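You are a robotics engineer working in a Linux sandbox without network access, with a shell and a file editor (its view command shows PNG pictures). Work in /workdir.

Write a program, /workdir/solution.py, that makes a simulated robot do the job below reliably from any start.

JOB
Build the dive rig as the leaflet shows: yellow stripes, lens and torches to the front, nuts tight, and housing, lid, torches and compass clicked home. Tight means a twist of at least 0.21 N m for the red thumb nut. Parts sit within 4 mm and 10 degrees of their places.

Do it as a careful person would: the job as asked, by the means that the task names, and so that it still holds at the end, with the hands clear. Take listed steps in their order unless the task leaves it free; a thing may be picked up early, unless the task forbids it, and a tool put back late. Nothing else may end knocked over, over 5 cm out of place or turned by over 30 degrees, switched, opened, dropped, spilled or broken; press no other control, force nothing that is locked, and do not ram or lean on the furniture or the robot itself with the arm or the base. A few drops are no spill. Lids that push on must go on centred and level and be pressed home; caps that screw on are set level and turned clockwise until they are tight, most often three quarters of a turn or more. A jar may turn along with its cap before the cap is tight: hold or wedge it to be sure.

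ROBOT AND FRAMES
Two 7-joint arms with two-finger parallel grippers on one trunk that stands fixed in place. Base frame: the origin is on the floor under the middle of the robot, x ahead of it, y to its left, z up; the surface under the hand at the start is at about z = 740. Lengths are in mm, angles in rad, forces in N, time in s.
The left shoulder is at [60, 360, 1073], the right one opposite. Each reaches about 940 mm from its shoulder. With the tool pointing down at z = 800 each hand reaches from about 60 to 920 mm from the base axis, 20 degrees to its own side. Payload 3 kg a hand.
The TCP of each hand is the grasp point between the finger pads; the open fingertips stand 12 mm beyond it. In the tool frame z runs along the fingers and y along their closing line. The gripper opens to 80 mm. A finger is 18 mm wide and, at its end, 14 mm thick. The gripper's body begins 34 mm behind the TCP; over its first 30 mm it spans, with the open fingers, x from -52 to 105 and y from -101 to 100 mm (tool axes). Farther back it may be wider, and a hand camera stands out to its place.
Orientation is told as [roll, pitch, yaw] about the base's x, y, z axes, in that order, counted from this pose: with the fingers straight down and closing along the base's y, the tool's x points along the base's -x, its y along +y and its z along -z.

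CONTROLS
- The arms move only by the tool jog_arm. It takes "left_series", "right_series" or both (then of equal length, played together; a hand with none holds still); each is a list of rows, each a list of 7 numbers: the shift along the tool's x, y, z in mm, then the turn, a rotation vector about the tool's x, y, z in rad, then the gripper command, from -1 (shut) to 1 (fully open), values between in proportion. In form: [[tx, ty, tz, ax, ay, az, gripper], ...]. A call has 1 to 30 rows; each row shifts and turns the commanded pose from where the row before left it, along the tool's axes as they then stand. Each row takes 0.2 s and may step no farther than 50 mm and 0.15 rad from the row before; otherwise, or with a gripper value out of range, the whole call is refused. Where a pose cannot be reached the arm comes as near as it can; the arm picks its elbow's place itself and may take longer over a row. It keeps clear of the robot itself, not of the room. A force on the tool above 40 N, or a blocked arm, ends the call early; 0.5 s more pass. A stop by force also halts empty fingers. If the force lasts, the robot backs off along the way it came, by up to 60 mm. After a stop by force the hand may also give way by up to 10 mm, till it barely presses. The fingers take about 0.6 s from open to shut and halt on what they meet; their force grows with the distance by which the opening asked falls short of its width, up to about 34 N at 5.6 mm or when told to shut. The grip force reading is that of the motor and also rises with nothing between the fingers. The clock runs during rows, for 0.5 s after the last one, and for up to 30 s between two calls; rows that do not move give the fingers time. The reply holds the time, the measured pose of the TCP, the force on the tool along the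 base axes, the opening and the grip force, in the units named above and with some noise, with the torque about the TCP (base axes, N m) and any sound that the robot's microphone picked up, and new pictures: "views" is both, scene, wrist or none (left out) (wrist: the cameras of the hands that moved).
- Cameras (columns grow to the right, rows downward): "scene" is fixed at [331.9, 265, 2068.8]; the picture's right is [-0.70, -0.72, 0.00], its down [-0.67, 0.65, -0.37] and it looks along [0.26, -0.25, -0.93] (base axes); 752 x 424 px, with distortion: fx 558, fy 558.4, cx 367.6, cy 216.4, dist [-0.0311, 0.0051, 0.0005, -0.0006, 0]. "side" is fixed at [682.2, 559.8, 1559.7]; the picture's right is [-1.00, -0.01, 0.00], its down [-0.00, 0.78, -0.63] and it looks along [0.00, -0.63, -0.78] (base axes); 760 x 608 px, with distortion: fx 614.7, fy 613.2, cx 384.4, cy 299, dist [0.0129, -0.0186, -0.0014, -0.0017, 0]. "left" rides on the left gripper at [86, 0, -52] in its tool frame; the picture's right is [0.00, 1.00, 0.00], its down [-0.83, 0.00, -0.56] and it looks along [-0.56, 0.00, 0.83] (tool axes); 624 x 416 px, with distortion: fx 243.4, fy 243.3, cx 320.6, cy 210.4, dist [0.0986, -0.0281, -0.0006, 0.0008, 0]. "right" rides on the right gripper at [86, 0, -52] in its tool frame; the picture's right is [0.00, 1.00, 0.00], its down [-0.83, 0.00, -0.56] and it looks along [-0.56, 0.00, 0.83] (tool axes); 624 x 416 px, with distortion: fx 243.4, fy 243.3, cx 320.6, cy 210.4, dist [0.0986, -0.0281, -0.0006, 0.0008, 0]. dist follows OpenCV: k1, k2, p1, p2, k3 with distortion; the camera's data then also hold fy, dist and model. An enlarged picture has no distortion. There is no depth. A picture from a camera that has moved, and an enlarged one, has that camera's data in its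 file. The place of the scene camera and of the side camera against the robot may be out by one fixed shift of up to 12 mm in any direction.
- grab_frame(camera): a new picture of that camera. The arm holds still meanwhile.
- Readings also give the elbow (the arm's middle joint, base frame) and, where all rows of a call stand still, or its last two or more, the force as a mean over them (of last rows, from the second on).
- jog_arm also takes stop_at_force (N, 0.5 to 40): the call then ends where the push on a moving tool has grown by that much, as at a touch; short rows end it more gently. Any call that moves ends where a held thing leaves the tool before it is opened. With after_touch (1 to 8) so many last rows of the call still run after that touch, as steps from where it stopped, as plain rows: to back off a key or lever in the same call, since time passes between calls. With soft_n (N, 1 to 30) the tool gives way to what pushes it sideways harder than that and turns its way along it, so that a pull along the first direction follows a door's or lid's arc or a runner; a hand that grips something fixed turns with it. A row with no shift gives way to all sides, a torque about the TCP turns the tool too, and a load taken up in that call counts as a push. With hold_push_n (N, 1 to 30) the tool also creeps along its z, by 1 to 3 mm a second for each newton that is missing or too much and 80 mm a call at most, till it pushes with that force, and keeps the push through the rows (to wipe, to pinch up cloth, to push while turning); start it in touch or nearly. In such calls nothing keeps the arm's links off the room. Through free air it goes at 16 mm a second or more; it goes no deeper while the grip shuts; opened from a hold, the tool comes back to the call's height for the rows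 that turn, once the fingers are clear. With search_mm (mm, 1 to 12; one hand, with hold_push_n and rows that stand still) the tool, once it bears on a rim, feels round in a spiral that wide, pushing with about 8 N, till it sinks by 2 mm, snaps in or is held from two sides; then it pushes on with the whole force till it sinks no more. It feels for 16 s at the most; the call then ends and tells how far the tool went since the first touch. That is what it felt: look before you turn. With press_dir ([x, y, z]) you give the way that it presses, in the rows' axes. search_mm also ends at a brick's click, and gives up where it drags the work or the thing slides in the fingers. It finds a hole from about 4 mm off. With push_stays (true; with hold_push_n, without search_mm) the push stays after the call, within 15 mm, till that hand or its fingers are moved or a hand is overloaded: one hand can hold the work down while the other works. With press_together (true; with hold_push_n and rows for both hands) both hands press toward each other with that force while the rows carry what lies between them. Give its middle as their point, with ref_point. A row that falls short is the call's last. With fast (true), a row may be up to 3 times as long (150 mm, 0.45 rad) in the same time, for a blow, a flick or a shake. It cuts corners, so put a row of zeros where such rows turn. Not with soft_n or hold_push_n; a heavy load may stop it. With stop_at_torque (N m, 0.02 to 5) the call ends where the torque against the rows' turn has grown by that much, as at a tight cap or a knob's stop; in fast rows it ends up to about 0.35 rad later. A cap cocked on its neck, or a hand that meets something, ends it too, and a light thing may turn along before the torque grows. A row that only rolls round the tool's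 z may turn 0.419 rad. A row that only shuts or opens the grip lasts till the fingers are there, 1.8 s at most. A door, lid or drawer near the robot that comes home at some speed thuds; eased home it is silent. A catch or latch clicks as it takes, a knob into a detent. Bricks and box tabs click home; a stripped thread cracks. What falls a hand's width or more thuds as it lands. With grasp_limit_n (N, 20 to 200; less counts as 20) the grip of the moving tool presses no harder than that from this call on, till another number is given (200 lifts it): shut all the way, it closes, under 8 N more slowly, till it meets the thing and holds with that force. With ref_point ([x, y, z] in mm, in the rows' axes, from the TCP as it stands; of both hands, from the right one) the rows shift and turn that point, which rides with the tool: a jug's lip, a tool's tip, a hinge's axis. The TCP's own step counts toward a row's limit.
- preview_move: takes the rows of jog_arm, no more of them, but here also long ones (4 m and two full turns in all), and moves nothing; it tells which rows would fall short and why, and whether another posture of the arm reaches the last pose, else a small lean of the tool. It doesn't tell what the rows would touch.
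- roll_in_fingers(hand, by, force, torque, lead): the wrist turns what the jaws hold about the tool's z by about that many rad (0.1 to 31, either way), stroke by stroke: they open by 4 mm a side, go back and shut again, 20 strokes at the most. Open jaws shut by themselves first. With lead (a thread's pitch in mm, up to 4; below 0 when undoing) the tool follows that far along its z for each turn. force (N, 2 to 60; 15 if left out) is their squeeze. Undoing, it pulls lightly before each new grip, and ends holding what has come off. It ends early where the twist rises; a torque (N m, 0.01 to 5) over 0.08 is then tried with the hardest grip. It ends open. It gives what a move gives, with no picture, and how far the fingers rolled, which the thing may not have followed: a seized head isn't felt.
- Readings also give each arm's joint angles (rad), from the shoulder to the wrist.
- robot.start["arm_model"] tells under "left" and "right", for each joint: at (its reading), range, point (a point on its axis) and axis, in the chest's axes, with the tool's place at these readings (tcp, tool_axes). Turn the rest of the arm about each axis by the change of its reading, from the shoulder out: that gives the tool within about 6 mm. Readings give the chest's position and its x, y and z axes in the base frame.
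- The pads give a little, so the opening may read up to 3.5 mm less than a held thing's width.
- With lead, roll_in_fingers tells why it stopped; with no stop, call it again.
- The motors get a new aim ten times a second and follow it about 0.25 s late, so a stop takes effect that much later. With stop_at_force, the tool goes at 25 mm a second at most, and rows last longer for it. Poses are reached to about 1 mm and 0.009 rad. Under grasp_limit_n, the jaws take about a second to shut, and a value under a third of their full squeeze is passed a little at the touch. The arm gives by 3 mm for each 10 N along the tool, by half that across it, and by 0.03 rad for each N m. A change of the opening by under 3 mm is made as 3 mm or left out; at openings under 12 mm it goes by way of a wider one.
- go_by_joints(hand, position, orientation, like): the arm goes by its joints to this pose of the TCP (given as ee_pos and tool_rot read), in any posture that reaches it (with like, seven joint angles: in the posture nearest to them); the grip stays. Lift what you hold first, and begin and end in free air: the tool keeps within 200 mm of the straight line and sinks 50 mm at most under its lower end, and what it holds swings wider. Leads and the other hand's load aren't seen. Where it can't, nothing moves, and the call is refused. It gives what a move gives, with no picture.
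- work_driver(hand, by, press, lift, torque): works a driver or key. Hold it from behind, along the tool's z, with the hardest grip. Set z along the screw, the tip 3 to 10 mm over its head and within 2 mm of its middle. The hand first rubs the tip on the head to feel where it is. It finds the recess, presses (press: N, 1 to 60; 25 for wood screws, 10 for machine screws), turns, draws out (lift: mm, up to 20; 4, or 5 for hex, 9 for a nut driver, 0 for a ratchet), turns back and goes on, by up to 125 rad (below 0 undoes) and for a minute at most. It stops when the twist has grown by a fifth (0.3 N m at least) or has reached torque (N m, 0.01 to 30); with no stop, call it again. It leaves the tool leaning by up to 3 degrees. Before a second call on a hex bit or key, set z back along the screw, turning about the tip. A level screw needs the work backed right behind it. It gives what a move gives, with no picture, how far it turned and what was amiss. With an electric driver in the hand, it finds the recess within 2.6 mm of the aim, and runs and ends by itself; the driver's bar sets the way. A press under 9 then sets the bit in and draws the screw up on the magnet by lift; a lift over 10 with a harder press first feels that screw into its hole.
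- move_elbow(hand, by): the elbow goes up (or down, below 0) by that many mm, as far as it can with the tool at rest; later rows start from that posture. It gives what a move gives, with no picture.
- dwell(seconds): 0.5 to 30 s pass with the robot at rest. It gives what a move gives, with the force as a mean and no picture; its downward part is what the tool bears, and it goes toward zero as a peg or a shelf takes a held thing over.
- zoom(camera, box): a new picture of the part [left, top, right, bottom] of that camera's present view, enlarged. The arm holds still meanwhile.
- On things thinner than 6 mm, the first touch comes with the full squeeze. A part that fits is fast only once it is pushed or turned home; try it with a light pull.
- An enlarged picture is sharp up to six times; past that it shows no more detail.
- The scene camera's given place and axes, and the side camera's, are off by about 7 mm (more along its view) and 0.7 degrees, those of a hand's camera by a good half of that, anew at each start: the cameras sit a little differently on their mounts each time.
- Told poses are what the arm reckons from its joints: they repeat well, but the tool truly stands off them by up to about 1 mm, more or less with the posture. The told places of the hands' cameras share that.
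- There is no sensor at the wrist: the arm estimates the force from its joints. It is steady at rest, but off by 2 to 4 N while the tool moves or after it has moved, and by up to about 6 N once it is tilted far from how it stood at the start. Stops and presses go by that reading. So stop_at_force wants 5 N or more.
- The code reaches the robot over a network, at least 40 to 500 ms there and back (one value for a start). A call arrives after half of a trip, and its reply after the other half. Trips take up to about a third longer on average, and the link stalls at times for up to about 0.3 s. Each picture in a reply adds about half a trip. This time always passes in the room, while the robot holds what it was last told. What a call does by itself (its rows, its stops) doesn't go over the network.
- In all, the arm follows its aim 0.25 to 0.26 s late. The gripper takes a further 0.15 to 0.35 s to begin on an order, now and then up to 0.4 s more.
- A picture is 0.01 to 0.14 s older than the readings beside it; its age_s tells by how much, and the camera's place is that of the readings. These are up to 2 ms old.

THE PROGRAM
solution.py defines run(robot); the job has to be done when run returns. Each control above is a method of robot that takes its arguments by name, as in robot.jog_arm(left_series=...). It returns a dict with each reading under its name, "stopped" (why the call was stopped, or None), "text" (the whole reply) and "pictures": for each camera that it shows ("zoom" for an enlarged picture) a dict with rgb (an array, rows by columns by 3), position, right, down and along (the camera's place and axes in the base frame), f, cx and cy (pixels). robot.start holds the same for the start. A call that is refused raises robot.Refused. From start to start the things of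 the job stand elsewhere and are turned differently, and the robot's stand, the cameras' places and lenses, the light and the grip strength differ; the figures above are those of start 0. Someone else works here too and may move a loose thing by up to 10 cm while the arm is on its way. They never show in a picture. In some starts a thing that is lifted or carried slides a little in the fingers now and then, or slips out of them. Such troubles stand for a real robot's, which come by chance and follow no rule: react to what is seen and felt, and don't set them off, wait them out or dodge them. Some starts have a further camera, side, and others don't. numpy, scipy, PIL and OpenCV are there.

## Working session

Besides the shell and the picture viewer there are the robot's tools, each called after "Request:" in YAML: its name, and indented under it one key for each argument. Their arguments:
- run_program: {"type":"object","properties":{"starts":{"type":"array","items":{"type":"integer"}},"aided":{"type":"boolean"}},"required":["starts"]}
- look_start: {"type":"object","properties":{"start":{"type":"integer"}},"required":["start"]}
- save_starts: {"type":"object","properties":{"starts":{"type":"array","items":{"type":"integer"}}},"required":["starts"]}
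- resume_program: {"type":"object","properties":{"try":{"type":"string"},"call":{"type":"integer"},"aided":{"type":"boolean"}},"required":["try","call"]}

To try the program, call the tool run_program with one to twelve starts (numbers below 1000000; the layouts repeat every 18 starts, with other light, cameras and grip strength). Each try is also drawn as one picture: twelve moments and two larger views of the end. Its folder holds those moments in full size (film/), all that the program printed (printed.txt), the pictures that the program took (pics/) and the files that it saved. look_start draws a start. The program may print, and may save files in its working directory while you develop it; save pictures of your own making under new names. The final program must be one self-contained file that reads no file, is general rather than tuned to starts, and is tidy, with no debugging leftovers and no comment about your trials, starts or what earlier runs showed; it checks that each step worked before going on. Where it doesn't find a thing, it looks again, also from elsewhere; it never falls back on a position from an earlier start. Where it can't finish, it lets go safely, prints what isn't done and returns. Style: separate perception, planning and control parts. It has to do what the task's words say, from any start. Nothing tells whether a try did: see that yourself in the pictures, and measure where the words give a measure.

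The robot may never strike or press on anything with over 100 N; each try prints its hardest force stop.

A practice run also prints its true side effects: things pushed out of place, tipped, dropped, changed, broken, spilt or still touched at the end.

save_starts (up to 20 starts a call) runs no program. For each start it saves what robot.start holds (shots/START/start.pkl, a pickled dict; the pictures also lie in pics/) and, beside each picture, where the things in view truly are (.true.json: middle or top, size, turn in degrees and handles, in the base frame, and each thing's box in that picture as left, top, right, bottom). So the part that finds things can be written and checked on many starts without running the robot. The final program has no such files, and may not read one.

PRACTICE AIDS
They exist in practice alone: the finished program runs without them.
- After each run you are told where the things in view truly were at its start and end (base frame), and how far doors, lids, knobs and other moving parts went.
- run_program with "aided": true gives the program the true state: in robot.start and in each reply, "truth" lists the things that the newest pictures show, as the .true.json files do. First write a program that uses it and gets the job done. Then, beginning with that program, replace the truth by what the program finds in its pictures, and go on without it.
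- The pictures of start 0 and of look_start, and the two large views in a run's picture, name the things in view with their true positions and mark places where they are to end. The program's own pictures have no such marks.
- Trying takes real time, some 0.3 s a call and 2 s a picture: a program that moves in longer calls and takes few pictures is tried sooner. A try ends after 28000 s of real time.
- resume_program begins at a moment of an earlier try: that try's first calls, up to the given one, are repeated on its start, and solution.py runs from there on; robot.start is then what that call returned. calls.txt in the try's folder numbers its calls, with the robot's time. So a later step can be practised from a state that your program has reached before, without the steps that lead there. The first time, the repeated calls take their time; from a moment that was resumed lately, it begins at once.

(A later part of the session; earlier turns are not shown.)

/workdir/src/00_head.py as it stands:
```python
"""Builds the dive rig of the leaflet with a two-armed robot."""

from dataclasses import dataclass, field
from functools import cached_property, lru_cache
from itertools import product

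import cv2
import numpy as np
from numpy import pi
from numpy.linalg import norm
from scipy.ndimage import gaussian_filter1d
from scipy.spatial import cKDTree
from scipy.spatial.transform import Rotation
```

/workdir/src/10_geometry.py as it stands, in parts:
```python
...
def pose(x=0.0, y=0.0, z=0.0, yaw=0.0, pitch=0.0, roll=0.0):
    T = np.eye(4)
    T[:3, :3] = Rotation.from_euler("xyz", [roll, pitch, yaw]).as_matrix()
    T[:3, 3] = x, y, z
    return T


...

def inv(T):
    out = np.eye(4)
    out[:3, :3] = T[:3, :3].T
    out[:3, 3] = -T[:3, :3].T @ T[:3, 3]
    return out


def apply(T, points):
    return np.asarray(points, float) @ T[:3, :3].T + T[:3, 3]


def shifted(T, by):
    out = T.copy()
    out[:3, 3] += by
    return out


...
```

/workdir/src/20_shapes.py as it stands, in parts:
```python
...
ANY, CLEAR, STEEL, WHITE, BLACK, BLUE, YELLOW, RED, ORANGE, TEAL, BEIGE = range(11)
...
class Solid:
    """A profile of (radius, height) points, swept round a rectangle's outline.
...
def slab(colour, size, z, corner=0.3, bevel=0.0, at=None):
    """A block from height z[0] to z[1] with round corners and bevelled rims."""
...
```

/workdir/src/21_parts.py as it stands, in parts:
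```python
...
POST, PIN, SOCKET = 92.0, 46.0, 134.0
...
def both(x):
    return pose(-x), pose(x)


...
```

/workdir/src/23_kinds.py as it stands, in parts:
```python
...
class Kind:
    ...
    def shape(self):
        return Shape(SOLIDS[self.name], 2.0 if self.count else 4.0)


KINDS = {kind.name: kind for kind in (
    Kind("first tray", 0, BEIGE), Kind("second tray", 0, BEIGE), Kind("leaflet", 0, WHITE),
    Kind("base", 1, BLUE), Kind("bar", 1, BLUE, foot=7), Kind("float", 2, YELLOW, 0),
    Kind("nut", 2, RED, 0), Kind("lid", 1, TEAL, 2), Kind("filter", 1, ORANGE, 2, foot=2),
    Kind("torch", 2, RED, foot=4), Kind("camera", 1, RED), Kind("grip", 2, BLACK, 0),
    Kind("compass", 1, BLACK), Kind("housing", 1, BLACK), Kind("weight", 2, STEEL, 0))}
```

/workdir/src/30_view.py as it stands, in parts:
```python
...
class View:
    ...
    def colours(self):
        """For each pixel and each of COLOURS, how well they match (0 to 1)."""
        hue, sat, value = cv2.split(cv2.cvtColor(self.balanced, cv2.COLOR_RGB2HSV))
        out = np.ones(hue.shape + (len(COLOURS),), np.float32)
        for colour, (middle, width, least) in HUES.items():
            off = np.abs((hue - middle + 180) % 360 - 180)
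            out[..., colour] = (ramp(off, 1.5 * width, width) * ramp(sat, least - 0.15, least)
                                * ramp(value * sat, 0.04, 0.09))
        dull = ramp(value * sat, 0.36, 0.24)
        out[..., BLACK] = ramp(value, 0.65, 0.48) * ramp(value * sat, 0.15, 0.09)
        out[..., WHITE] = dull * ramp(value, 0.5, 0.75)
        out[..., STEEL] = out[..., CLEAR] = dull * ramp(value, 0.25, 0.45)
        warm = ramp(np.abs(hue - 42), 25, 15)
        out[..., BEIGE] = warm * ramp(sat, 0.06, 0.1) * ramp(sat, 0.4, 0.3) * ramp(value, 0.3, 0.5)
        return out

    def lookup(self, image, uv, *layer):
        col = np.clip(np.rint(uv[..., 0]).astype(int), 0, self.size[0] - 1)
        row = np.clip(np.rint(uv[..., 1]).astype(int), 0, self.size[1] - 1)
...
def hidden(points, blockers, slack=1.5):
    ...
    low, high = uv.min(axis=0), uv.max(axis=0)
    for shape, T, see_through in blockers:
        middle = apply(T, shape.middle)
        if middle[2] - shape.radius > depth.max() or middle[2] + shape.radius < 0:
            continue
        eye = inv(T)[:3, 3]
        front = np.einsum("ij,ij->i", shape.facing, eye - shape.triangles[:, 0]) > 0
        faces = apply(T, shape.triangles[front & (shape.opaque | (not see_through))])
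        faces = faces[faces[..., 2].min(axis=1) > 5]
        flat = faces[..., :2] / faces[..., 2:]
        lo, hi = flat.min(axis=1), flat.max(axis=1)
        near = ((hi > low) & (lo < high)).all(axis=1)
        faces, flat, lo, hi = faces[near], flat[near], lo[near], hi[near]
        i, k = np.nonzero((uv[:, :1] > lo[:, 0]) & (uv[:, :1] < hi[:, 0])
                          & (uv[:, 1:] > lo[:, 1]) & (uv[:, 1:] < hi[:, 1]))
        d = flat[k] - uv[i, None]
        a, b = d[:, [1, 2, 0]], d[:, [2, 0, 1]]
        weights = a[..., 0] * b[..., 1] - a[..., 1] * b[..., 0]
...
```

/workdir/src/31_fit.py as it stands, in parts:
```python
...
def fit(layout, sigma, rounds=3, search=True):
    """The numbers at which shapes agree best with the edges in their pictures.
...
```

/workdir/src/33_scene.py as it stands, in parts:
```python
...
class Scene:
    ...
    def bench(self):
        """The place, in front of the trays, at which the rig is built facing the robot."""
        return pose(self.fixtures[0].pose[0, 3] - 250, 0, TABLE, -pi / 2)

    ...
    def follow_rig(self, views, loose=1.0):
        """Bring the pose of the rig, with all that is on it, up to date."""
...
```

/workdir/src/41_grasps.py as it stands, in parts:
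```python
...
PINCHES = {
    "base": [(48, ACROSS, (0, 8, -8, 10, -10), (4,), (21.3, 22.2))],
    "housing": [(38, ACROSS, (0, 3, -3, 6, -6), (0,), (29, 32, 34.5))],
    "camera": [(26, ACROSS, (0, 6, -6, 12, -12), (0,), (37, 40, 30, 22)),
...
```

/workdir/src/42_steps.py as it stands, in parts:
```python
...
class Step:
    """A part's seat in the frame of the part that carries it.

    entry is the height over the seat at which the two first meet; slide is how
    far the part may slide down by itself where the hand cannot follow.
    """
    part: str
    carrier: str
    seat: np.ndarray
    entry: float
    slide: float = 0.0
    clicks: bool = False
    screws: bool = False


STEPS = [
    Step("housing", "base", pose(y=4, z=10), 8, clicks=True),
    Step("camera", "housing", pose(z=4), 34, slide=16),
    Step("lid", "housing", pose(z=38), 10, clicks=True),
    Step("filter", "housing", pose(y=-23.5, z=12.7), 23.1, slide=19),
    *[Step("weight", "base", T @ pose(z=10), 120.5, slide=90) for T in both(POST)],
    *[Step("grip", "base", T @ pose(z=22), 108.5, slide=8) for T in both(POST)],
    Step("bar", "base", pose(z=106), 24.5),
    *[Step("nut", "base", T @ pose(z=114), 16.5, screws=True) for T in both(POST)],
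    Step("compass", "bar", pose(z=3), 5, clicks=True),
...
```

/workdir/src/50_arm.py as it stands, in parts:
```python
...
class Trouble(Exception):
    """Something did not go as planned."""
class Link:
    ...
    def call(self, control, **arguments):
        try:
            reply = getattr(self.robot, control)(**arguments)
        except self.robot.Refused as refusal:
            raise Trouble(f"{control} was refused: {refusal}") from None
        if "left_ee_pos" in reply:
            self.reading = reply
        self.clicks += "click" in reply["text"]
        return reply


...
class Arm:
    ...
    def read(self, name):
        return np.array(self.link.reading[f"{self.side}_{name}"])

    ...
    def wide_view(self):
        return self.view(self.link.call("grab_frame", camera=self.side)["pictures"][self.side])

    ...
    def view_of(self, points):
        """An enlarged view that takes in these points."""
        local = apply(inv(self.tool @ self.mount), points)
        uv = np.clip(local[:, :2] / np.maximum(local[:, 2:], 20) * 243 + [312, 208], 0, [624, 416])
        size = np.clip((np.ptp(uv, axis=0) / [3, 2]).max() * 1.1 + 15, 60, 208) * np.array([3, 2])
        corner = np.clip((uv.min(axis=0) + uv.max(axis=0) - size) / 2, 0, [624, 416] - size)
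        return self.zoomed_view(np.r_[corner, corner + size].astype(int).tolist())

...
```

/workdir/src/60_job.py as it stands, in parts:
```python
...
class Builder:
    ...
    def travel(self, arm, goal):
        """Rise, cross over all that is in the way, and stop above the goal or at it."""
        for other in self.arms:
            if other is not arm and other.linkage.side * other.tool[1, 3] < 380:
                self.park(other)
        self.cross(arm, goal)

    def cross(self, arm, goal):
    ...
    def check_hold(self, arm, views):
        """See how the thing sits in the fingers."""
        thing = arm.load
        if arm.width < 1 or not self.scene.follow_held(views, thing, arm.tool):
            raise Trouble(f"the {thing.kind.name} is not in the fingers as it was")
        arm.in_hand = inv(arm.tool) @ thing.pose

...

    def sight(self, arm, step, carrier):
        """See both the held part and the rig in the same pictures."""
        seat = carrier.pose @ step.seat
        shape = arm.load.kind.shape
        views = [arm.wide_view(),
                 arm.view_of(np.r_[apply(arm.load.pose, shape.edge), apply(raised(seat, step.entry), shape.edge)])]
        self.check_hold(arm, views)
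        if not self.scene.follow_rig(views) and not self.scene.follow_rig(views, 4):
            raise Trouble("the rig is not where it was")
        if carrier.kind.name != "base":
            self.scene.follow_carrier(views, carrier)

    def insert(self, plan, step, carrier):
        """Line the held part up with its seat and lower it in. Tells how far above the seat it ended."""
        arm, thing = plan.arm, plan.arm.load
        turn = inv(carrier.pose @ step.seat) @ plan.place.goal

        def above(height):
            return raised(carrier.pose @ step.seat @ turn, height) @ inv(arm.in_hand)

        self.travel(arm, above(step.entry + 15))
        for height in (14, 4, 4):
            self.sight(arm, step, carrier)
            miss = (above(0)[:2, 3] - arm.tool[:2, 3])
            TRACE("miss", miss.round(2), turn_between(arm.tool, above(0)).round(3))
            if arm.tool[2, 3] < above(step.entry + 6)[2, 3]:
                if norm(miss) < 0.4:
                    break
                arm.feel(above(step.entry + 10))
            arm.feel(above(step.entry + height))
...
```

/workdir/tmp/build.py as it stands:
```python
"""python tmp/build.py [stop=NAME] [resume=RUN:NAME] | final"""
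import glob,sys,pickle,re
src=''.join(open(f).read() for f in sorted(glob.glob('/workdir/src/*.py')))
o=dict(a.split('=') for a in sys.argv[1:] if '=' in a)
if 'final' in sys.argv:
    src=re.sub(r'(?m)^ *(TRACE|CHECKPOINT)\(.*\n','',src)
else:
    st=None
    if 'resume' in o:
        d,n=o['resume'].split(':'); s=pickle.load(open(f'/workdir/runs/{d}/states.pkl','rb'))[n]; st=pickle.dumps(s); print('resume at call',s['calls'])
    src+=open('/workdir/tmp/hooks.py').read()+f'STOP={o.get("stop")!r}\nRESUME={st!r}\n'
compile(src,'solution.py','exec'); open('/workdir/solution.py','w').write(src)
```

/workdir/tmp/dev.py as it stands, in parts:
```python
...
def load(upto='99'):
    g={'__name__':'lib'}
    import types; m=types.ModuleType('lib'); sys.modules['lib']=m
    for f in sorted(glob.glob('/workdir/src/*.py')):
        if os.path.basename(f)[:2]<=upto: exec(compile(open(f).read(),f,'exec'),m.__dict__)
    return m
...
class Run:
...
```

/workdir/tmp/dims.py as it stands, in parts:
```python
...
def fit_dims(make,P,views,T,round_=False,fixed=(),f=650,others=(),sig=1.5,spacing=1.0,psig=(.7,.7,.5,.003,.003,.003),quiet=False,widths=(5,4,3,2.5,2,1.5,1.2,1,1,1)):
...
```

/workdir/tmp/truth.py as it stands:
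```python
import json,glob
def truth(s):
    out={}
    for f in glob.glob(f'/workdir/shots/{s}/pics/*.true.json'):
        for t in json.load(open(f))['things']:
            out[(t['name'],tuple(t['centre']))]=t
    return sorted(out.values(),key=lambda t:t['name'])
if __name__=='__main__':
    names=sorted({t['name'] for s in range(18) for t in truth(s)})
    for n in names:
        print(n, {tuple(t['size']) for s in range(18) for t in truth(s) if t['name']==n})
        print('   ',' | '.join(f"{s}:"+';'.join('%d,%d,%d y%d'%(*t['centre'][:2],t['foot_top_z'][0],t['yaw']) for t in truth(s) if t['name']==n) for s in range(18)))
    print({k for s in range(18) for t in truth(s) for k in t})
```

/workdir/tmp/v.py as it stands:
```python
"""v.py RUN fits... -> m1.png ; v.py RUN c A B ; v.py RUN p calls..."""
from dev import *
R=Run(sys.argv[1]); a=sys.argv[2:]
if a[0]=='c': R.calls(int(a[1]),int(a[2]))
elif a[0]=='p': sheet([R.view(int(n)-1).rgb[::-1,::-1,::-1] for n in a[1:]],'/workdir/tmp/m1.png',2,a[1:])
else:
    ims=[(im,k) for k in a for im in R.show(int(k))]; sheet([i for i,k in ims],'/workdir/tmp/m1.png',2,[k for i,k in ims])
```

```bash
cd /workdir; grep -v "^  \|confirm" runs/014_start0/trace.txt | sed 's/ @.*//' | cut -c1-170
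```

```text
[0] ===== base t=80.2 cpu 0
[0] ===== 0_housing t=80.2 cpu 0
[0] plan housing True 5.10 0.00
[3] take housing left [753.32 289.74 781.84   1.57   0.38   0.  ] 54 [[-9.0, -6.2, -1.4, 11.8], [-19.0, -17.6, -14.1, 13.7]]
[8] gripped 37.40 [0.1 0.3 1. ]
[12] held housing #12 e0.62 c0.84 n1018 in1.0 x=-0.48,-0.017,0.076,0.003,0.007,-0
[12] rig #13 e0.64 c0.81 n1176 in0.9 x=0.11,0.94,1.62,0.003
[12] miss [ 1.75 -0.71] [ 0.002 -0.     0.003]
[15] held housing #14 e0.62 c0.62 n1018 in1.0 x=0.037,0.061,0.075,0.003,-0.003,-0
[15] rig #15 e0.61 c0.81 n1040 in0.9 x=0.19,-0.16,-0.26,-0
[15] miss [-0.15 -0.44] [-0.001  0.003  0.002]
[18] held housing #16 e0.61 c0.62 n1018 in1.0 x=0.061,-0.027,-0.007,-0.001,-0,0.001
[18] rig #17 e0.64 c0.76 n1033 in0.8 x=0.25,-0.015,0.54,-0
[18] miss [0.11 0.26] [-0.001  0.002 -0.004]
[18] drop 0.00 0.00
[20]    ! jog_arm 119.00 stopped in row 6 (left hand): the force on the tool changed by as much as was asked; the commanded pose now li | 
[20] inserted True 0.90 [-1.6  0.2  1.9] 2.00
[21]    ! jog_arm 122.30 stopped in row 13 (left hand): the force on the tool changed by as much as was asked; the commanded pose now l | heard: snap
[21] pressed -0.30 [-4.1  3.1  2.6] 0
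[26] rig #18 e0.71 c0.87 n1151 in0.9 x=-1.05,0.13,0.094,-0.001
[26] seated housing #19 e0.70 c0.72 n1122 in1.0 x=-0.082,-0.17,-0.24,0.002,-0.003,0.002
[26] ===== 1_camera t=127.1 cpu 6
[26] plan camera True 3.30 14.28
[28] found weight #23 e0.78 c0.94 n209 in1.0 x=1.23,-0.5,-0.19
[28] take camera left [685.25 286.41 784.22   1.58   0.38  -0.  ] 42 [[-8.9, -8.2, -6.7, -3.7], [-49.3, -47.9, -44.1, -42.5]]
[33] gripped 25.80 [-0.4 -0.8  0.4]
[37] held camera #28 e0.73 c0.61 n440 in1.0 x=-0.29,-0.022,0.4,0.006,-0.005,0
[37] rig #29 e0.73 c0.95 n642 in1.0 x=-0.069,-0.049,-0.12,-0
[37] carrier housing #30 e0.84 c0.93 n530 in1.0 x=-0.075,-0.17,0.051,0.001
[37] miss [-1.43  0.62] [-0.006  0.001  0.002]
[40] held camera #31 e0.73 c0.61 n440 in1.0 x=0.035,0.013,-0.041,0.001,-0.001,0
[40] rig #32 e0.73 c0.91 n669 in0.9 x=-0.062,-0.053,-0.039,0
[40] carrier housing #33 e0.82 c0.94 n488 in1.0 x=0.007,0.044,-0.013,-0.001
[40] miss [ 0.17 -0.41] [-0.007  0.002 -0.007]
[43] held camera #34 e0.73 c0.60 n440 in1.0 x=-0.034,0.004,0.044,0.001,0.001,0.001
[43] rig #35 e0.73 c0.90 n699 in0.9 x=0.22,-0.18,-0.17,0.001
[43] carrier housing #36 e0.81 c0.96 n484 in1.0 x=-0.024,0.025,-0.014,0.001
[43] miss [-0.78  0.09] [0.006 0.003 0.003]
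[45] drop 14.28 13.69
[47] inserted False 14.50 [1.4 0.  1.4] 2.20
[51] rig #37 e0.71 c0.88 n1021 in0.9 x=-0.29,0.13,-0.1,-0.001
[51] seated camera #38 e0.78 c1.00 n486 in1.0 x=-1.24,0.34,0.27,0.003,0.001,-0.007
[51] ===== 2_lid t=166.8 cpu 11
[51] plan lid True 3.90 0.00
[53] take lid left [634.74 275.42 759.77   1.56   0.37  -0.  ] 54 [[-0.2, -0.2, -0.2, 10.8], [-29.8, -29.8, -29.8, -23.8]]
[58] gripped 37.60 [ 0.   0.3 -0.3]
[62] held lid #42 e0.80 c0.94 n447 in1.0 x=-0.48,-0.068,0.68,0.001,-0,0.003
[62] rig #43 e0.74 c0.94 n530 in1.0 x=-0.14,0.49,-0.11,-0.001
[62] carrier housing #44 e0.78 c0.97 n434 in1.0 x=0.13,0.009,0.025,-0.005
[62] miss [ 1.5  -0.95] [0.005 0.007 0.001]
[65] held lid #45 e0.80 c0.92 n447 in1.0 x=0.034,0.021,-0.029,-0.001,0.001,0
[65] rig #46 e0.73 c0.91 n556 in0.9 x=0.32,-0.36,0.19,0.002
[65] carrier housing #47 e0.80 c0.98 n334 in1.0 x=-0.16,-0.018,0.068,0.005
[65] miss [-0.27 -0.85] [ 0.001 -0.001  0.007]
[68] held lid #48 e0.79 c0.93 n447 in1.0 x=0.009,0.006,-0.009,0,-0,-0.001
[68] rig #49 e0.72 c0.91 n595 in0.9 x=0.042,0.04,-0.24,-0.001
[68] carrier housing #50 e0.88 c0.96 n254 in1.0 x=-0.017,-0.019,0.034,0
[68] miss [-0.24  0.52] [ 0.    -0.001 -0.002]
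[70] drop 0.00 0.00
[72]    ! jog_arm 204.10 stopped in row 8 (left hand): the force on the tool changed by as much as was asked; the commanded pose now li | 
[72] inserted True 1.20 [-1.1  1.1  4. ] 2.90
[73]    ! jog_arm 207.30 stopped in row 13 (left hand): the force on the tool changed by as much as was asked; the commanded pose now l | heard: snap
[73] pressed -0.10 [-2.4  3.6  4.3] 0
[78] rig #51 e0.76 c0.90 n883 in0.9 x=-0.61,-0.29,0.23,0.001
[78] seated lid #52 e0.82 c0.98 n496 in1.0 x=-0.091,0.062,-0.065,-0,-0,-0
[78] ===== 3_filter t=212.0 cpu 15
[78] plan filter True 2.20 17.14
[80] take filter left [636.02 173.23 789.9    1.58   0.22   0.  ] 20 [[-19.4, -18.6, -17.1, -14.1], [-61.8, -61.1, -59.6, -56.6]]
[85] gripped 3.20 [ 0.3 -0.1 -0.5]
[89] held filter #56 e0.80 c0.99 n144 in1.0 x=-0.28,0.024,0.9,-0.004,-0.001,-0.001
[89] rig #57 e0.77 c0.90 n600 in0.9 x=-0.45,0.41,0.014,0
[89] carrier housing #58 e0.81 c0.85 n310 in1.0 x=0.38,-0.12,0.021,-0.001
[89] miss [-0.24  0.81] [-0.006  0.004 -0.002]
[92] held filter #59 e0.82 c0.99 n142 in1.0 x=-0.11,-0.003,0.17,0.001,-0.003,0
[92] rig #60 e0.76 c0.94 n527 in0.9 x=-0.003,0.055,0.06,-0
[92] carrier housing #61 e0.77 c0.94 n262 in1.0 x=-0.002,-0.11,0.013,-0.003
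[92] miss [ 0.21 -0.06] [ 0.004 -0.002 -0.006]
[95] held filter #62 e0.83 c0.99 n142 in1.0 x=0.11,0.01,0.053,0.001,-0.005,0
[95] rig #63 e0.73 c0.92 n496 in0.9 x=-0.3,0.008,-0.026,0.001
[95] carrier housing #64 e0.74 c0.96 n243 in1.0 x=0.061,0.079,0.01,0.003
[95] miss [ 0.19 -0.32] [ 0.009 -0.003  0.006]
[95] drop 17.14 16.51
[97] inserted False 16.90 [-0.6  0.7  1.5] 4.00
[101] rig #65 e0.76 c0.94 n681 in0.9 x=0.18,0.31,0.12,-0
[101] seated filter #66 e0.86 c0.96 n176 in1.0 x=-0.39,0.36,1.14,0.003,-0.001,-0.01
[101] ===== 4_weight t=246.5 cpu 17
[101] plan weight True 4.10 79.20
[103] take weight left [737.66 151.5  757.17  -1.57   0.     0.  ] 62 [[-0.2, -0.2, -0.2, -0.2], [-34.4, -33.7, -32.2, -29.2]]
[108] gripped 45.60 [-0.7 -0.3 -0.2]
[112] held weight #71 e0.83 c0.95 n348 in1.0 x=-0.94,0.022,0.64,-0,-0.007,0.001
[112] rig #72 e0.70 c0.89 n547 in1.0 x=-0.039,-0.31,-0.67,0
[112] miss [-0.06 -0.17] [ 0.    -0.014 -0.001]
[115] held weight #73 e0.84 c0.93 n348 in1.0 x=-0.041,0.001,0.019,0,-0.001,0.001
[115] rig #74 e0.68 c0.87 n535 in1.0 x=0.17,0.008,0.53,-0.002
[115] miss [ 0.07 -0.41] [ 0.002  0.004 -0.002]
[118] held weight #75 e0.84 c0.94 n348 in1.0 x=0.01,0.009,0,-0,-0,0.002
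[118] rig #76 e0.71 c0.86 n501 in1.0 x=-0.75,0.3,0.83,0.001
[118] miss [ 0.5 -0.8] [0.002 0.004 0.   ]
[120] drop 79.20 None
[122] inserted False 79.00 [-2.8 -1.3  3.1] 0.90
[126] rig #77 e0.58 c0.92 n1095 in1.0 x=-2.11,-0.51,-2,0.001
[126] seated weight #78 e0.34 c0.86 n352 in1.0 x=1.15,0.18,-1.67,0.003,0.021,0.024
[126] ===== 5_weight t=286.3 cpu 22
Traceback (most recent call last):
<run_path>.Trouble: there is no way to take the weight
```

```bash
cd /workdir/tmp; python v.py 014 77 78; python -c "
from truth import truth
for t in truth(0): print(t['name'],t['size'],t['foot_top_z'],t['centre'])" | awk '!s[$1$2$3]++'
```

```text
black dive torch [36.0, 56.0, 62.0] [748.0, 810.0] [819.0, -263.0, 779.0]
black hand grip [30.0, 29.0, 84.0] [744.0, 828.0] [826.0, 260.0, 786.0]
blue rig base [240.0, 76.0, 131.0] [740.0, 871.0] [729.0, -49.0, 805.0]
blue top bar [296.0, 36.0, 35.0] [754.0, 789.0] [723.0, -407.0, 771.0]
open-top rig housing [76.0, 47.0, 38.0] [744.0, 782.0] [748.0, 285.0, 763.0]
orange slide filter [44.0, 4.0, 40.0] [746.0, 786.0] [635.0, 173.0, 766.0]
red thumb nut [30.0, 30.0, 16.0] [744.0, 760.0] [673.0, -257.0, 752.0]
steel trim weight [46.0, 44.0, 12.0] [740.0, 752.0] [824.0, 75.0, 746.0]
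teal housing lid [76.0, 38.0, 16.0] [744.0, 760.0] [634.0, 274.0, 752.0]
white rig camera [64.0, 26.0, 44.0] [744.0, 788.0] [685.0, 285.0, 766.0]
yellow float [36.0, 34.0, 44.0] [740.0, 784.0] [603.0, -195.0, 762.0]
```

View /workdir/tmp/m1.png

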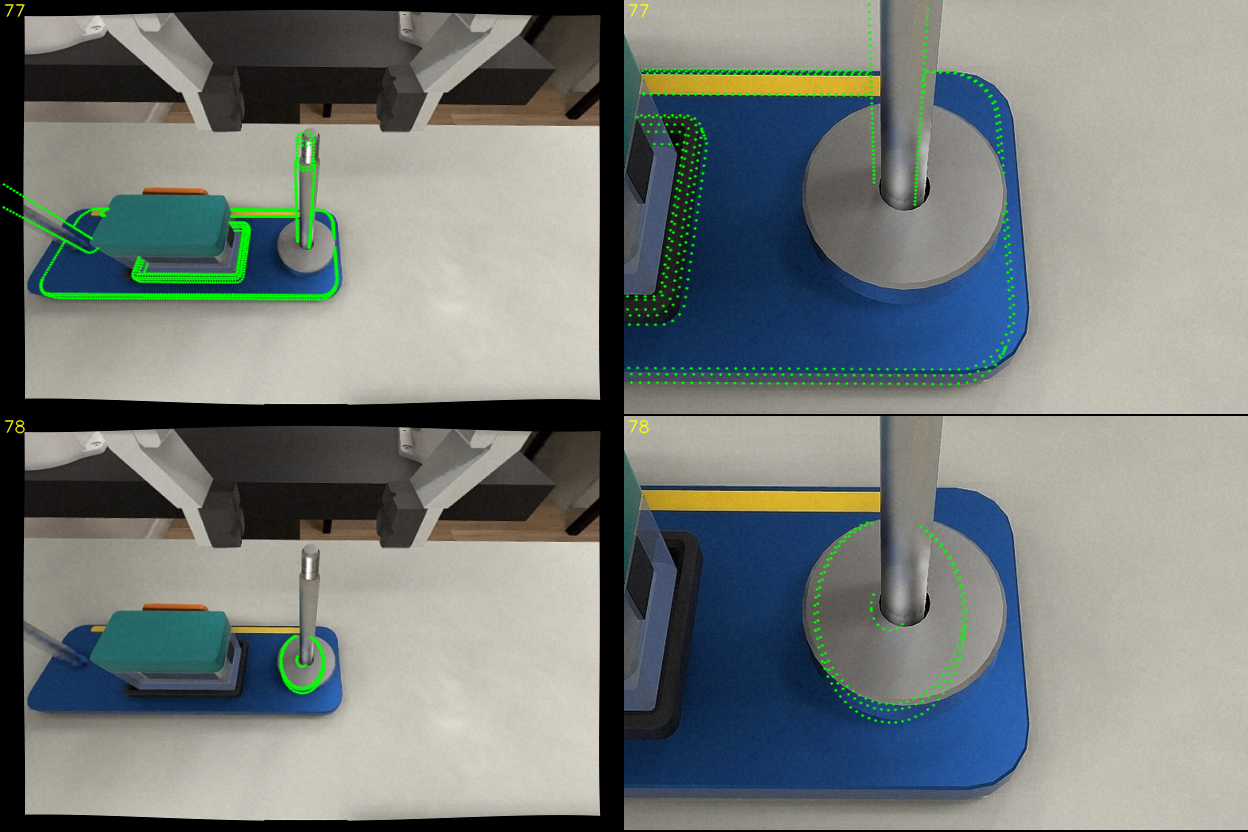

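```bash
cd /workdir; python - <<'E'
s=open('src/10_geometry.py').read()
a=s.index('def inv(T)'); b=s.index('def apply')
s=s[:a]+s[b:]
open('src/10_geometry.py','w').write(s)
s=open('src/00_head.py').read()
s=s.replace('from numpy.linalg import norm','from numpy.linalg import inv, norm').replace('from scipy.spatial import cKDTree\n','')
open('src/00_head.py','w').write(s)
E
cat tmp/dims.py; cd tmp; python - <<'E'
from dev import *
R=Run('014')
for k in (13,18,37,65,77): print(k,np.abs(R.fits[k]['pose'][:3,:3]@R.fits[k]['pose'][:3,:3].T-np.eye(3)).max())
E
```

```text
import sys; sys.path.insert(0,'/workdir/tmp')
from dev import *
def shrink(v,f):
    k=f/v.focal[0]
    if k>=1: return v
    rgb=cv2.resize(v.rgb,None,fx=k,fy=k,interpolation=cv2.INTER_AREA)
    w=View(dict(rgb=rgb,f=f,cx=(v.centre[0]+.5)*k-.5,cy=(v.centre[1]+.5)*k-.5),v.pose,v.grey); w.blockers=v.blockers; return w
def fit_dims(make,P,views,T,round_=False,fixed=(),f=650,others=(),sig=1.5,spacing=1.0,psig=(.7,.7,.5,.003,.003,.003),quiet=False,widths=(5,4,3,2.5,2,1.5,1.2,1,1,1)):
    views=[shrink(v,f) for v in views]; names=[k for k in P if k not in fixed]; P0=dict(P); P={k:v+(0 if k in fixed else 0.0037*(1+i%7)) for i,(k,v) in enumerate(P.items())}
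    build=lambda P:Shape(make(type('p',(),P)),spacing)
    sh=build(P); Ts=[]
    mid=lambda T:pose(*apply(T,sh.middle))
    for v in views: Ts.append(fit_pose([v],sh,T,[2,2,1.5,0,0,0 if round_ else .015],others=[(a,T@b) for a,b in others]).pose)
    n=len(names); N=n+6*len(views)
    for wd in widths:
        sh=build(P); D=[]
        for k in names:
            for e in (1e-5,-1e-5,1e-6,-1e-6):
                s2=build({**P,k:P[k]+e})
                if len(s2.edge)==len(sh.edge): break
            D.append((s2.edge-sh.edge)/e if len(s2.edge)==len(sh.edge) else print("tie",k) or 0*sh.edge)
        H=np.zeros((N,N)); g=np.zeros(N); ws=[]
        for i,v in enumerate(views):
            C=inv(v.pose); s=Sighting(v,sh,C@Ts[i],[(a,C@Ts[i]@b) for a,b in others]+[(a,C@b) for a,b in v.blockers],most=4000)
            if len(s.uv)<5: continue
            s.scan(int(3*wd)+3); off,w=s.nearest(np.zeros(len(s.uv)),wd); ws.append(w.mean()/.85)
            J=np.zeros((len(w),N))
            for j,d in enumerate(D): J[:,j]=((v.pixels(apply(C@Ts[i],s.points+1e-3*d[s.index]))-s.uv)*s.across).sum(1)/1e-3
            for j in range(6): J[:,n+6*i+j]=s.shifts(C@nudged(Ts[i],1e-4*np.eye(6)[j]))/1e-4
            w=w*.3; H+=J.T@(J*w[:,None]); g+=J.T@(w*off)
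        H[range(n),range(n)]+=1/sig**2; g[:n]-=np.array([P[k]-P0[k] for k in names])/sig**2
        E=np.array([np.r_[t[:3,3]-T[:3,3],turn_between(T,t)] for t in Ts]); W=1/np.array(psig)**2; m=len(views)
        for j in range(6):
            idx=n+6*np.arange(m)+j; A=(np.eye(m)-(1/m*.99 if j in(0,1) or (j==5 and not round_) else 0))*W[j]
            H[np.ix_(idx,idx)]+=A; g[idx]-=A@E[:,j]
        dx=np.linalg.solve(H,g); sd=np.sqrt(np.diag(np.linalg.inv(H)))
        for j,k in enumerate(names): P[k]+=dx[j]
        Ts=[nudged(t,dx[n+6*i:n+6*i+6]) for i,t in enumerate(Ts)]
    print(' '.join('%s=%.2f%s'%(k,P[k],'?' if sd[j]>.5 else '') for j,k in enumerate(names)),'| agree',np.round(ws,2))
    if not quiet: print('   pos',np.mean([t[:3,3] for t in Ts],0).round(1),'sd',np.std([t[:3,3] for t in Ts],0).round(2))
    return build(P),Ts,P
13 3.552713678800501e-15
18 4.545253062815391e-13
37 2.8414604003046406e-10
65 0.00011098872141790395
77 0.0670200959668179
```

```bash
cd /workdir/tmp; sed -i 's/fit_pose(\[v\],sh,T,\[2,2,1.5,0,0,0 if round_ else .015\]/fit_pose([v],[(sh,T)],[2,2,1.5,0,0,0 if round_ else .015]/' dims.py; cat > t21.py <<'E'
from dims import *
R=Run('014')
def make(p): return [
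        slab(BLUE, (240, 76), (p.z0, 12), p.cr, p.bev),
        slab(YELLOW, (p.sl, p.sw), (11.9, p.st), 2, at=pose(y=p.sy)),
        Solid(BLACK, [(5, 12), (5, p.ft-1), (4, p.ft), (2, p.ft), (0.8, p.ft-1.5), (0.8, 12)], (p.fx, p.fy), pose(y=p.foff), "loop"),
        *[Solid(STEEL, [(p.r1, 12), (p.r1, p.z1), (p.r2, p.z2), (p.r2, p.z3), (p.r3, p.z4)], at=T) for T in both(p.post)]]
P=dict(z0=1,cr=14,bev=1,sl=200,sw=6,st=12.3,sy=-33,ft=20,fx=38,fy=19,foff=4,r1=5,z1=116,r2=4,z2=117,z3=130,r3=3,z4=131.5,post=92)
for k,T in ((77,pose(474.6,1.5,739.8,-pi/2)),(76,pose(474.6,1.5,739.8,-pi/2)),(13,pose(474.9,0,739.6,-pi/2))):
    f=R.fit(k); B=inv(R.fits[k]['bodies'][0][1])
    oth=[(KINDS[n].shape,pose(0,4,z)) for n,z in (('housing',12),('lid',50))]+[(KINDS['weight'].shape,pose(-92,0,12 if k==77 else 136))] if k>20 else []
    sh,Ts,Q=fit_dims(make,P,f['views'],T,others=oth)
E
python t21.py
```

```text
z0=11.32 cr=15.02 bev=0.08 sl=200.66? sw=6.28 st=11.95 sy=-33.42 ft=19.72 fx=37.99 fy=19.26 foff=3.65 r1=4.23 z1=116.91? r2=2.92 z2=115.75? z3=130.00? r3=2.93 z4=131.36 post=92.93 | agree [0.79 0.89]
   pos [475.2   1.2 738.9] sd [0.23 0.2  0.19]
z0=11.66 cr=14.70 bev=-0.09 sl=200.31? sw=7.00 st=12.23? sy=-33.80 ft=19.72 fx=38.24 fy=18.94 foff=3.66 r1=4.30 z1=116.00? r2=4.00? z2=117.00? z3=130.00? r3=3.00? z4=131.50? post=92.87 | agree [0.83 0.97]
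   pos [475.2   1.6 739.4] sd [0.16 0.1  0.38]
z0=1.00? cr=14.58 bev=0.31 sl=200.06? sw=6.15 st=11.92? sy=-32.99 ft=21.04 fx=38.00 fy=19.06 foff=4.11 r1=5.00 z1=117.53? r2=4.11 z2=116.21? z3=130.00? r3=3.52? z4=131.30? post=92.12 | agree [0.63 0.63]
   pos [ 4.750e+02 -1.000e-01  7.389e+02] sd [0.1  0.07 0.15]
```

```bash
cd /workdir; python - <<'E'
s=open('src/21_parts.py').read()
a=s.index('        slab(BLUE, (240, 76)'); b=s.index('    "housing"')
s=s[:a]+'''        slab(BLUE, (240, 76), (0.5, 12), 14.5, 0.6),
        slab(YELLOW, (200, 6), (11.9, 12.2), 2, at=pose(y=-33)),
        Solid(BLACK, [(5, 12), (5, 19), (4, 20), (2, 20), (0.8, 18.5), (0.8, 12)], (38, 19),
              pose(y=4), "loop"),
        *[Solid(STEEL, [(5, 12), (5, 115.5), (4, 116.5), (4, 130), (3, 131.2)], at=T) for T in both(POST)]],
'''+s[b:]
open('src/21_parts.py','w').write(s)
s=open('src/42_steps.py').read()
s=s.replace('pose(y=4, z=10)','pose(y=4, z=12)').replace('pose(z=10), 120.5','pose(z=12), 119').replace('pose(z=22), 108.5','pose(z=24), 107').replace('pose(z=106), 24.5','pose(z=108), 23').replace('pose(z=114), 16.5','pose(z=116), 15').replace('z=12.7), 23.1','z=13), 23')
open('src/42_steps.py','w').write(s)
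s=open('src/41_grasps.py').read()
s=s.replace('(21.3, 22.2)','(23.5, 24.2)')
open('src/41_grasps.py','w').write(s)
s=open('src/50_arm.py').read()
s=s.replace('''self.clicks += "click" in reply["text"]''','''self.clicks += any(line.startswith("heard") and ("snap" in line or "click" in line)
                           for line in reply["text"].splitlines())''')
open('src/50_arm.py','w').write(s)
E
python tmp/build.py
```

```text
(no output)
```

Request:
run_program:
  starts: [0]

```text
start 0: the program ran to its end; ended at 448 s after 256 calls; force stops 0; side effects: lr bar is still touched; picture: runs/015_start0/film.png
truly, at the start (base frame, mm): blue rig base middle [729.0, -49.0, 805.0], turned 3.0 degrees; steel trim weight middle [824.0, 75.0, 746.0], turned 3.0 degrees; black hand grip middle [826.0, 260.0, 786.0], turned -134.0 degrees; steel trim weight middle [737.0, 151.0, 750.0], turned -2.0 degrees; black hand grip middle [811.0, 202.0, 786.0], turned -42.0 degrees; white rig camera middle [685.0, 285.0, 766.0], turned -90.0 degrees; orange slide filter middle [635.0, 173.0, 766.0], turned -90.0 degrees; blue top bar middle [723.0, -407.0, 771.0], turned 0.0 degrees; yellow float middle [603.0, -195.0, 762.0], turned 79.0 degrees; yellow float middle [754.0, -348.0, 766.0], turned -121.0 degrees; open-top rig housing middle [748.0, 285.0, 763.0], turned -90.0 degrees; teal housing lid middle [634.0, 274.0, 752.0], turned 89.0 degrees; red thumb nut middle [673.0, -257.0, 752.0], turned -90.0 degrees; red thumb nut middle [673.0, -325.0, 752.0], turned -90.0 degrees; black dive torch middle [819.0, -263.0, 779.0], turned -90.0 degrees; black dive torch middle [819.0, -331.0, 779.0], turned -90.0 degrees
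truly, at the end (base frame, mm): blue rig base middle [474.0, 1.0, 805.0], turned -90.0 degrees; steel trim weight middle [474.0, -91.0, 758.0], turned 47.0 degrees; black hand grip middle [474.0, -91.0, 806.0], turned -134.0 degrees; steel trim weight middle [473.0, 93.0, 758.0], turned 89.0 degrees; black hand grip middle [474.0, 93.0, 806.0], turned 108.0 degrees; white rig camera middle [478.0, 0.0, 778.0], turned -91.0 degrees; orange slide filter middle [453.0, 1.0, 785.0], turned 90.0 degrees; blue top bar middle [475.0, -1.0, 909.0], turned -90.0 degrees; yellow float middle [603.0, -195.0, 762.0], turned 79.0 degrees; yellow float middle [754.0, -348.0, 766.0], turned -121.0 degrees; open-top rig housing middle [473.0, 1.0, 771.0], turned -90.0 degrees; teal housing lid middle [478.0, 1.0, 798.0], turned 90.0 degrees; red thumb nut middle [673.0, -257.0, 752.0], turned -90.0 degrees; red thumb nut middle [673.0, -325.0, 752.0], turned -90.0 degrees; black dive torch middle [819.0, -263.0, 779.0], turned -90.0 degrees; black dive torch middle [819.0, -331.0, 779.0], turned -90.0 degrees
, carrier)
    ~~~~~~~~~~~^^^^^^^^^^^^^^^^^^^^^
  File "solution.py", line 1740, in insert
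    self.sight(arm, step, carrier)
    ~~~~~~~~~~^^^^^^^^^^^^^^^^^^^^
  File "solution.py", line 1726, in sight
    raise Trouble("the rig is not where it was")
<run_path>.Trouble: the rig is not where it was

calls 256 t 447.1 cpu 58
```

```bash
cd /workdir; sed -n '/4_weight/,$p' runs/015_start0/trace.txt | grep -v "confirm\|^   *[~^Fsr]" | sed 's/ @.*//; s/stopped in row.*|/STOP |/' | cut -c1-150
```

```text
[146] ===== 4_weight t=258.5 cpu 40
[146] plan weight True 4.00 77.90
[148] take weight left [737.75 151.69 757.22  -1.57   0.     0.  ] 62 [[-0.2, -0.2, -0.2, -0.2], [-34.5, -33.7, -32.2, -29.2]]
[153] gripped 45.60 [0.7 0.5 0.3]
[157] held weight #278 e0.77 c0.96 n348 in1.0 x=-0.1,-0.079,0.56,-0.008,-0.005,0.001
[157] rig #279 e0.73 c0.92 n540 in1.0 x=-0.12,0.18,-0.42,-0.002
[157] miss [ 1.05 -0.2 ] [-0.008  0.009  0.006]
[160] held weight #280 e0.78 c0.97 n348 in1.0 x=0.008,-0.015,-0.005,-0.002,-0,0.001
[160] rig #281 e0.73 c0.89 n531 in1.0 x=0.23,0.25,0.043,0.001
[160] miss [0.12 0.28] [-0.003  0.002 -0.   ]
[163] held weight #282 e0.79 c0.97 n348 in1.0 x=0.002,0.01,-0.007,0,0,0.001
[163] rig #283 e0.73 c0.86 n495 in1.0 x=-0.36,-0.027,0.071,-0.002
[163] miss [-0.27 -0.37] [ 0.002 -0.003 -0.001]
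[165] drop 77.90 77.18
[167] inserted False 77.70 [0.  0.7 2.3] 2.30
[171] rig #284 e0.78 c0.92 n1074 in1.0 x=0.28,-0.11,0.55,0
[171] seated weight #285 e0.80 c0.89 n366 in1.0 x=0.3,0.68,-0.29,-0,0.002,-0.01
[171] ===== 5_weight t=298.9 cpu 45
[171] plan weight True 6.50 77.61
[173] take weight left [825.24  76.01 755.86  -0.79  -0.3    0.  ] 62 [[-0.7, -0.7, -0.7, 9.5], [-7.3, -7.3, -7.3, -4.1]]
[178] gripped 45.20 [ 0.7  0.2 -0.4]
[182] held weight #290 e0.80 c0.87 n372 in1.0 x=-0.42,-0.029,0.19,-0.003,-0.003,0
[182] rig #291 e0.72 c0.86 n542 in0.9 x=0.3,0.12,-0.9,0.001
[182] miss [-1.03 -0.21] [-0.007  0.     0.002]
[185] held weight #292 e0.81 c0.88 n372 in1.0 x=0.002,0.001,-0.007,-0,-0,-0.001
[185] rig #293 e0.73 c0.87 n537 in0.9 x=-0.11,-0.24,0.16,0
[185] miss [-0.36 -0.11] [0.008 0.002 0.002]
[188] held weight #294 e0.79 c0.91 n372 in1.0 x=0,0.006,-0.016,-0,-0,-0.002
[188] rig #295 e0.76 c0.84 n486 in0.9 x=0.047,-0.16,0.4,0.002
[188] miss [-0.34  0.34] [-0.004 -0.     0.   ]
[190] drop 77.61 77.93
[192] inserted False 76.80 [0.5 0.3 1.7] 2.60
[196] rig #296 e0.80 c0.91 n811 in0.9 x=-0.13,0.063,0.27,-0.001
[196] seated weight #297 e0.80 c0.80 n362 in1.0 x=0.024,-0.17,-0.082,-0.002,0.001,0.022
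[196] ===== 6_grip t=336.4 cpu 48
[196] plan grip True 0.10 0.00
[198] take grip left [812.72 203.41 823.41  -2.62   0.     0.  ] 45 [[-66.4, -66.4, -66.4, -66.4], [-56.7, -56.0, -54.5, -23.5]]
[203] gripped 28.20 [ 0.1 -0.5  0.5]
[207] held grip #301 e0.90 c1.00 n280 in1.0 x=-2.63,-0.14,0.99,0.002,0.027,-0
[207] rig #302 e0.77 c0.93 n806 in1.0 x=-0.27,0.76,-0.085,-0.002
[207] miss [-1.74  1.06] [-0.001 -0.027  0.001]
[210] held grip #303 e0.91 c1.00 n280 in1.0 x=-0.13,0.001,0.063,0,0.001,-0
[210] rig #304 e0.77 c0.94 n761 in1.0 x=-0.25,-0.18,-0.43,-0.001
[210] miss [-0.09  0.61] [-0.001 -0.004 -0.007]
[213] held grip #305 e0.92 c1.00 n280 in1.0 x=-0.03,0.013,0.007,0,0,-0
[213] rig #306 e0.75 c0.95 n712 in1.0 x=0.042,0.005,0.2,-0.001
[213] miss [-0.56 -0.44] [0.005 0.002 0.001]
[215] drop 0.00 0.00
[217]    ! jog_arm 376.80 STOP | 
[217] inserted True -0.20 [-0.1  0.5  3.5] 0.90
[221] rig #307 e0.72 c0.88 n752 in1.0 x=0.23,-0.2,0.004,-0
[221] seated grip #308 e0.89 c1.00 n316 in1.0 x=0.51,0.058,0.39,-0.006,0.011,0.001
[221] ===== 7_grip t=379.9 cpu 50
[221] plan grip True 0.80 0.00
[223] take grip left [826.2  261.2  823.32   0.     0.     0.  ] 45 [[-49.1, -48.3, -46.8, -43.8], [-95.1, -94.3, -92.8, -89.8]]
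[228] gripped 29.20 [ 0.5 -0.1  0.5]
[232] held grip #311 e0.86 c1.00 n318 in1.0 x=-2.11,-0.17,1.1,0.004,0.012,0
[232] rig #312 e0.78 c0.91 n715 in1.0 x=0.4,0.36,0.021,0.004
[232] miss [-0.05 -0.05] [-0.001 -0.01   0.01 ]
[235] held grip #313 e0.87 c1.00 n320 in1.0 x=-0.093,0.056,0.028,0.001,0.001,0
[235] rig #314 e0.77 c0.90 n696 in1.0 x=-0.25,-0.2,0.15,0.002
[235] miss [-0.16 -0.55] [-0.     0.002  0.002]
[238] held grip #315 e0.85 c1.00 n322 in1.0 x=-0.025,-0.008,0.03,-0,0,0.001
[238] rig #316 e0.76 c0.91 n632 in1.0 x=0.13,0.083,0.23,0.001
[238] miss [0.06 0.22] [-0.001  0.001  0.003]
[238] drop 0.00 0.00
[240] inserted False -0.70 [1.2 0.1 4.4] 2.70
[244] rig #317 e0.72 c0.86 n743 in1.0 x=0.25,-0.32,-0.32,-0.001
[244] seated grip #318 e0.88 c1.00 n314 in1.0 x=-0.58,-0.026,0.68,-0.002,-0.011,0.013
[244] ===== 8_bar t=416.1 cpu 52
[244] plan bar True 5.10 0.00
[247] take bar right [ 714.5  -406.51  764.28   -3.14   -0.     -0.02] 52 [[-0.9, -0.1, 1.4, 4.8], [-13.4, -11.9, 28.3, 28.3]]
[252] gripped 35.80 [-0.4  0.4  0.5]
[256] held bar #324 e0.67 c0.89 n1381 in0.6 x=-0.075,-0.14,-0.27,0.004,-0.003,0.001
[256] rig #325 e0.03 c0.28 n705 in0.9 x=0.54,0.76,-0.034,-0.002
[256] rig #326 e0.22 c0.26 n825 in0.9 x=-1.63,-14.8,3.01,0.005
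Traceback (most recent call last):
<run_path>.Trouble: the rig is not where it was
```

```bash
cd /workdir/tmp; python v.py 015 324 301
```

```text
(no output)
```

View /workdir/tmp/m1.png

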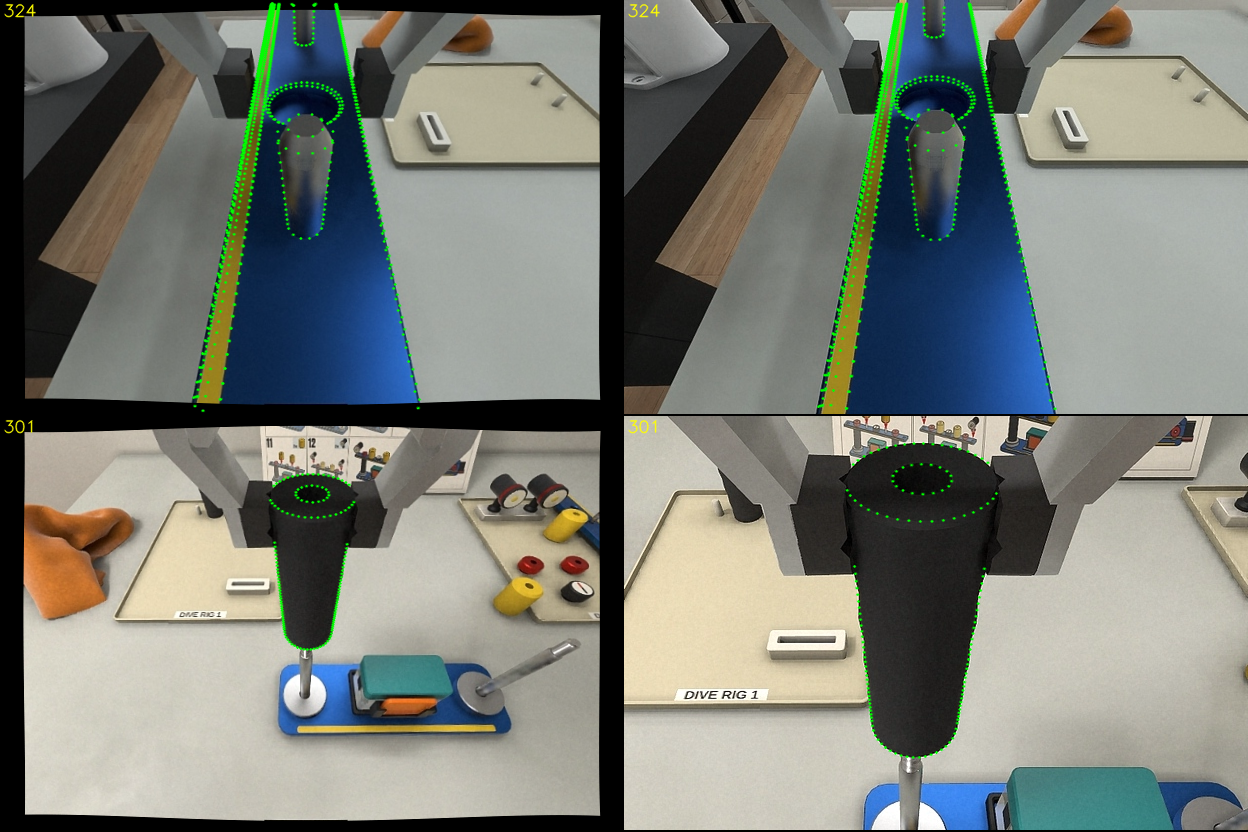

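```bash
cd /workdir; python - <<'E'
s=open('src/30_view.py').read()
a=s.index('        faces = faces[faces[..., 2].min(axis=1) > 5]\n        flat'); b=s.index('    return out\n\n\ndef thinned')
s=s[:a]+'''        faces = faces[faces[..., 2].max(axis=1) > 5]
        flat = faces[..., :2] / np.maximum(faces[..., 2:], 1.0)
        behind = faces[..., 2:].min(axis=1) < 1
        lo, hi = np.where(behind, -np.inf, flat.min(axis=1)), np.where(behind, np.inf, flat.max(axis=1))
        near = ((hi > low) & (lo < high)).all(axis=1)
        faces, lo, hi = faces[near], lo[near], hi[near]
        i, k = np.nonzero((uv[:, :1] > lo[:, 0]) & (uv[:, :1] < hi[:, 0])
                          & (uv[:, 1:] > lo[:, 1]) & (uv[:, 1:] < hi[:, 1]))
        sides = np.cross(faces[:, [1, 2, 0]], faces[:, [2, 0, 1]])
        sides /= np.einsum("ij,ij->i", sides[:, 0], faces[:, 0])[:, None, None] + 1e-18
        weights = np.einsum("ijk,ik->ij", sides[k], points[i])
        out[i[(weights > 0).all(axis=1) & (weights.sum(axis=1) * (1 - slack / depth[i]) > 1)]] = True
'''+s[b:]
open('src/30_view.py','w').write(s)
s=open('src/42_steps.py').read()
s=s.replace('''    screws: bool = False
''','''    screws: bool = False
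    hides_rig: bool = False
''').replace('pose(z=108), 23)','pose(z=108), 23, hides_rig=True)')
open('src/42_steps.py','w').write(s)
s=open('src/60_job.py').read()
s=s.replace('''        self.check_hold(arm, views)
        if not self.scene.follow_rig(views) and not self.scene.follow_rig(views, 4):
            raise Trouble("the rig is not where it was")
''','''        self.check_hold(arm, views)
        if not step.hides_rig:
            self.follow_rig(views)
''')
s=s.replace('''    def sight(self''','''    def follow_rig(self, views):
        if not self.scene.follow_rig(views) and not self.scene.follow_rig(views, 4):
            raise Trouble("the rig is not where it was")

    def sight_past(self, arm, hover):
        """See the rig from before and behind it, past a part that hides it from straight above."""
        views = []
        for side in (1, -1):
            self.travel(arm, shifted(hover, side * 105 * self.scene.bench[:3, 1]))
            for view in (arm.wide_view(), arm.view_of(apply(self.scene.bench, KINDS["base"].shape.edge))):
                view.blockers.append(arm.load.body)
                views.append(view)
        self.follow_rig(views)

    def sight(self''')
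s=s.replace('''        self.travel(arm, above(step.entry + 15))
''','''        if step.hides_rig:
            self.sight_past(arm, above(step.entry + 25))
        self.travel(arm, above(step.entry + 15))
''')
open('src/60_job.py','w').write(s)
E
python tmp/build.py stop=10_nut resume=015_start0:8_bar
```

```text
resume at call 244
```

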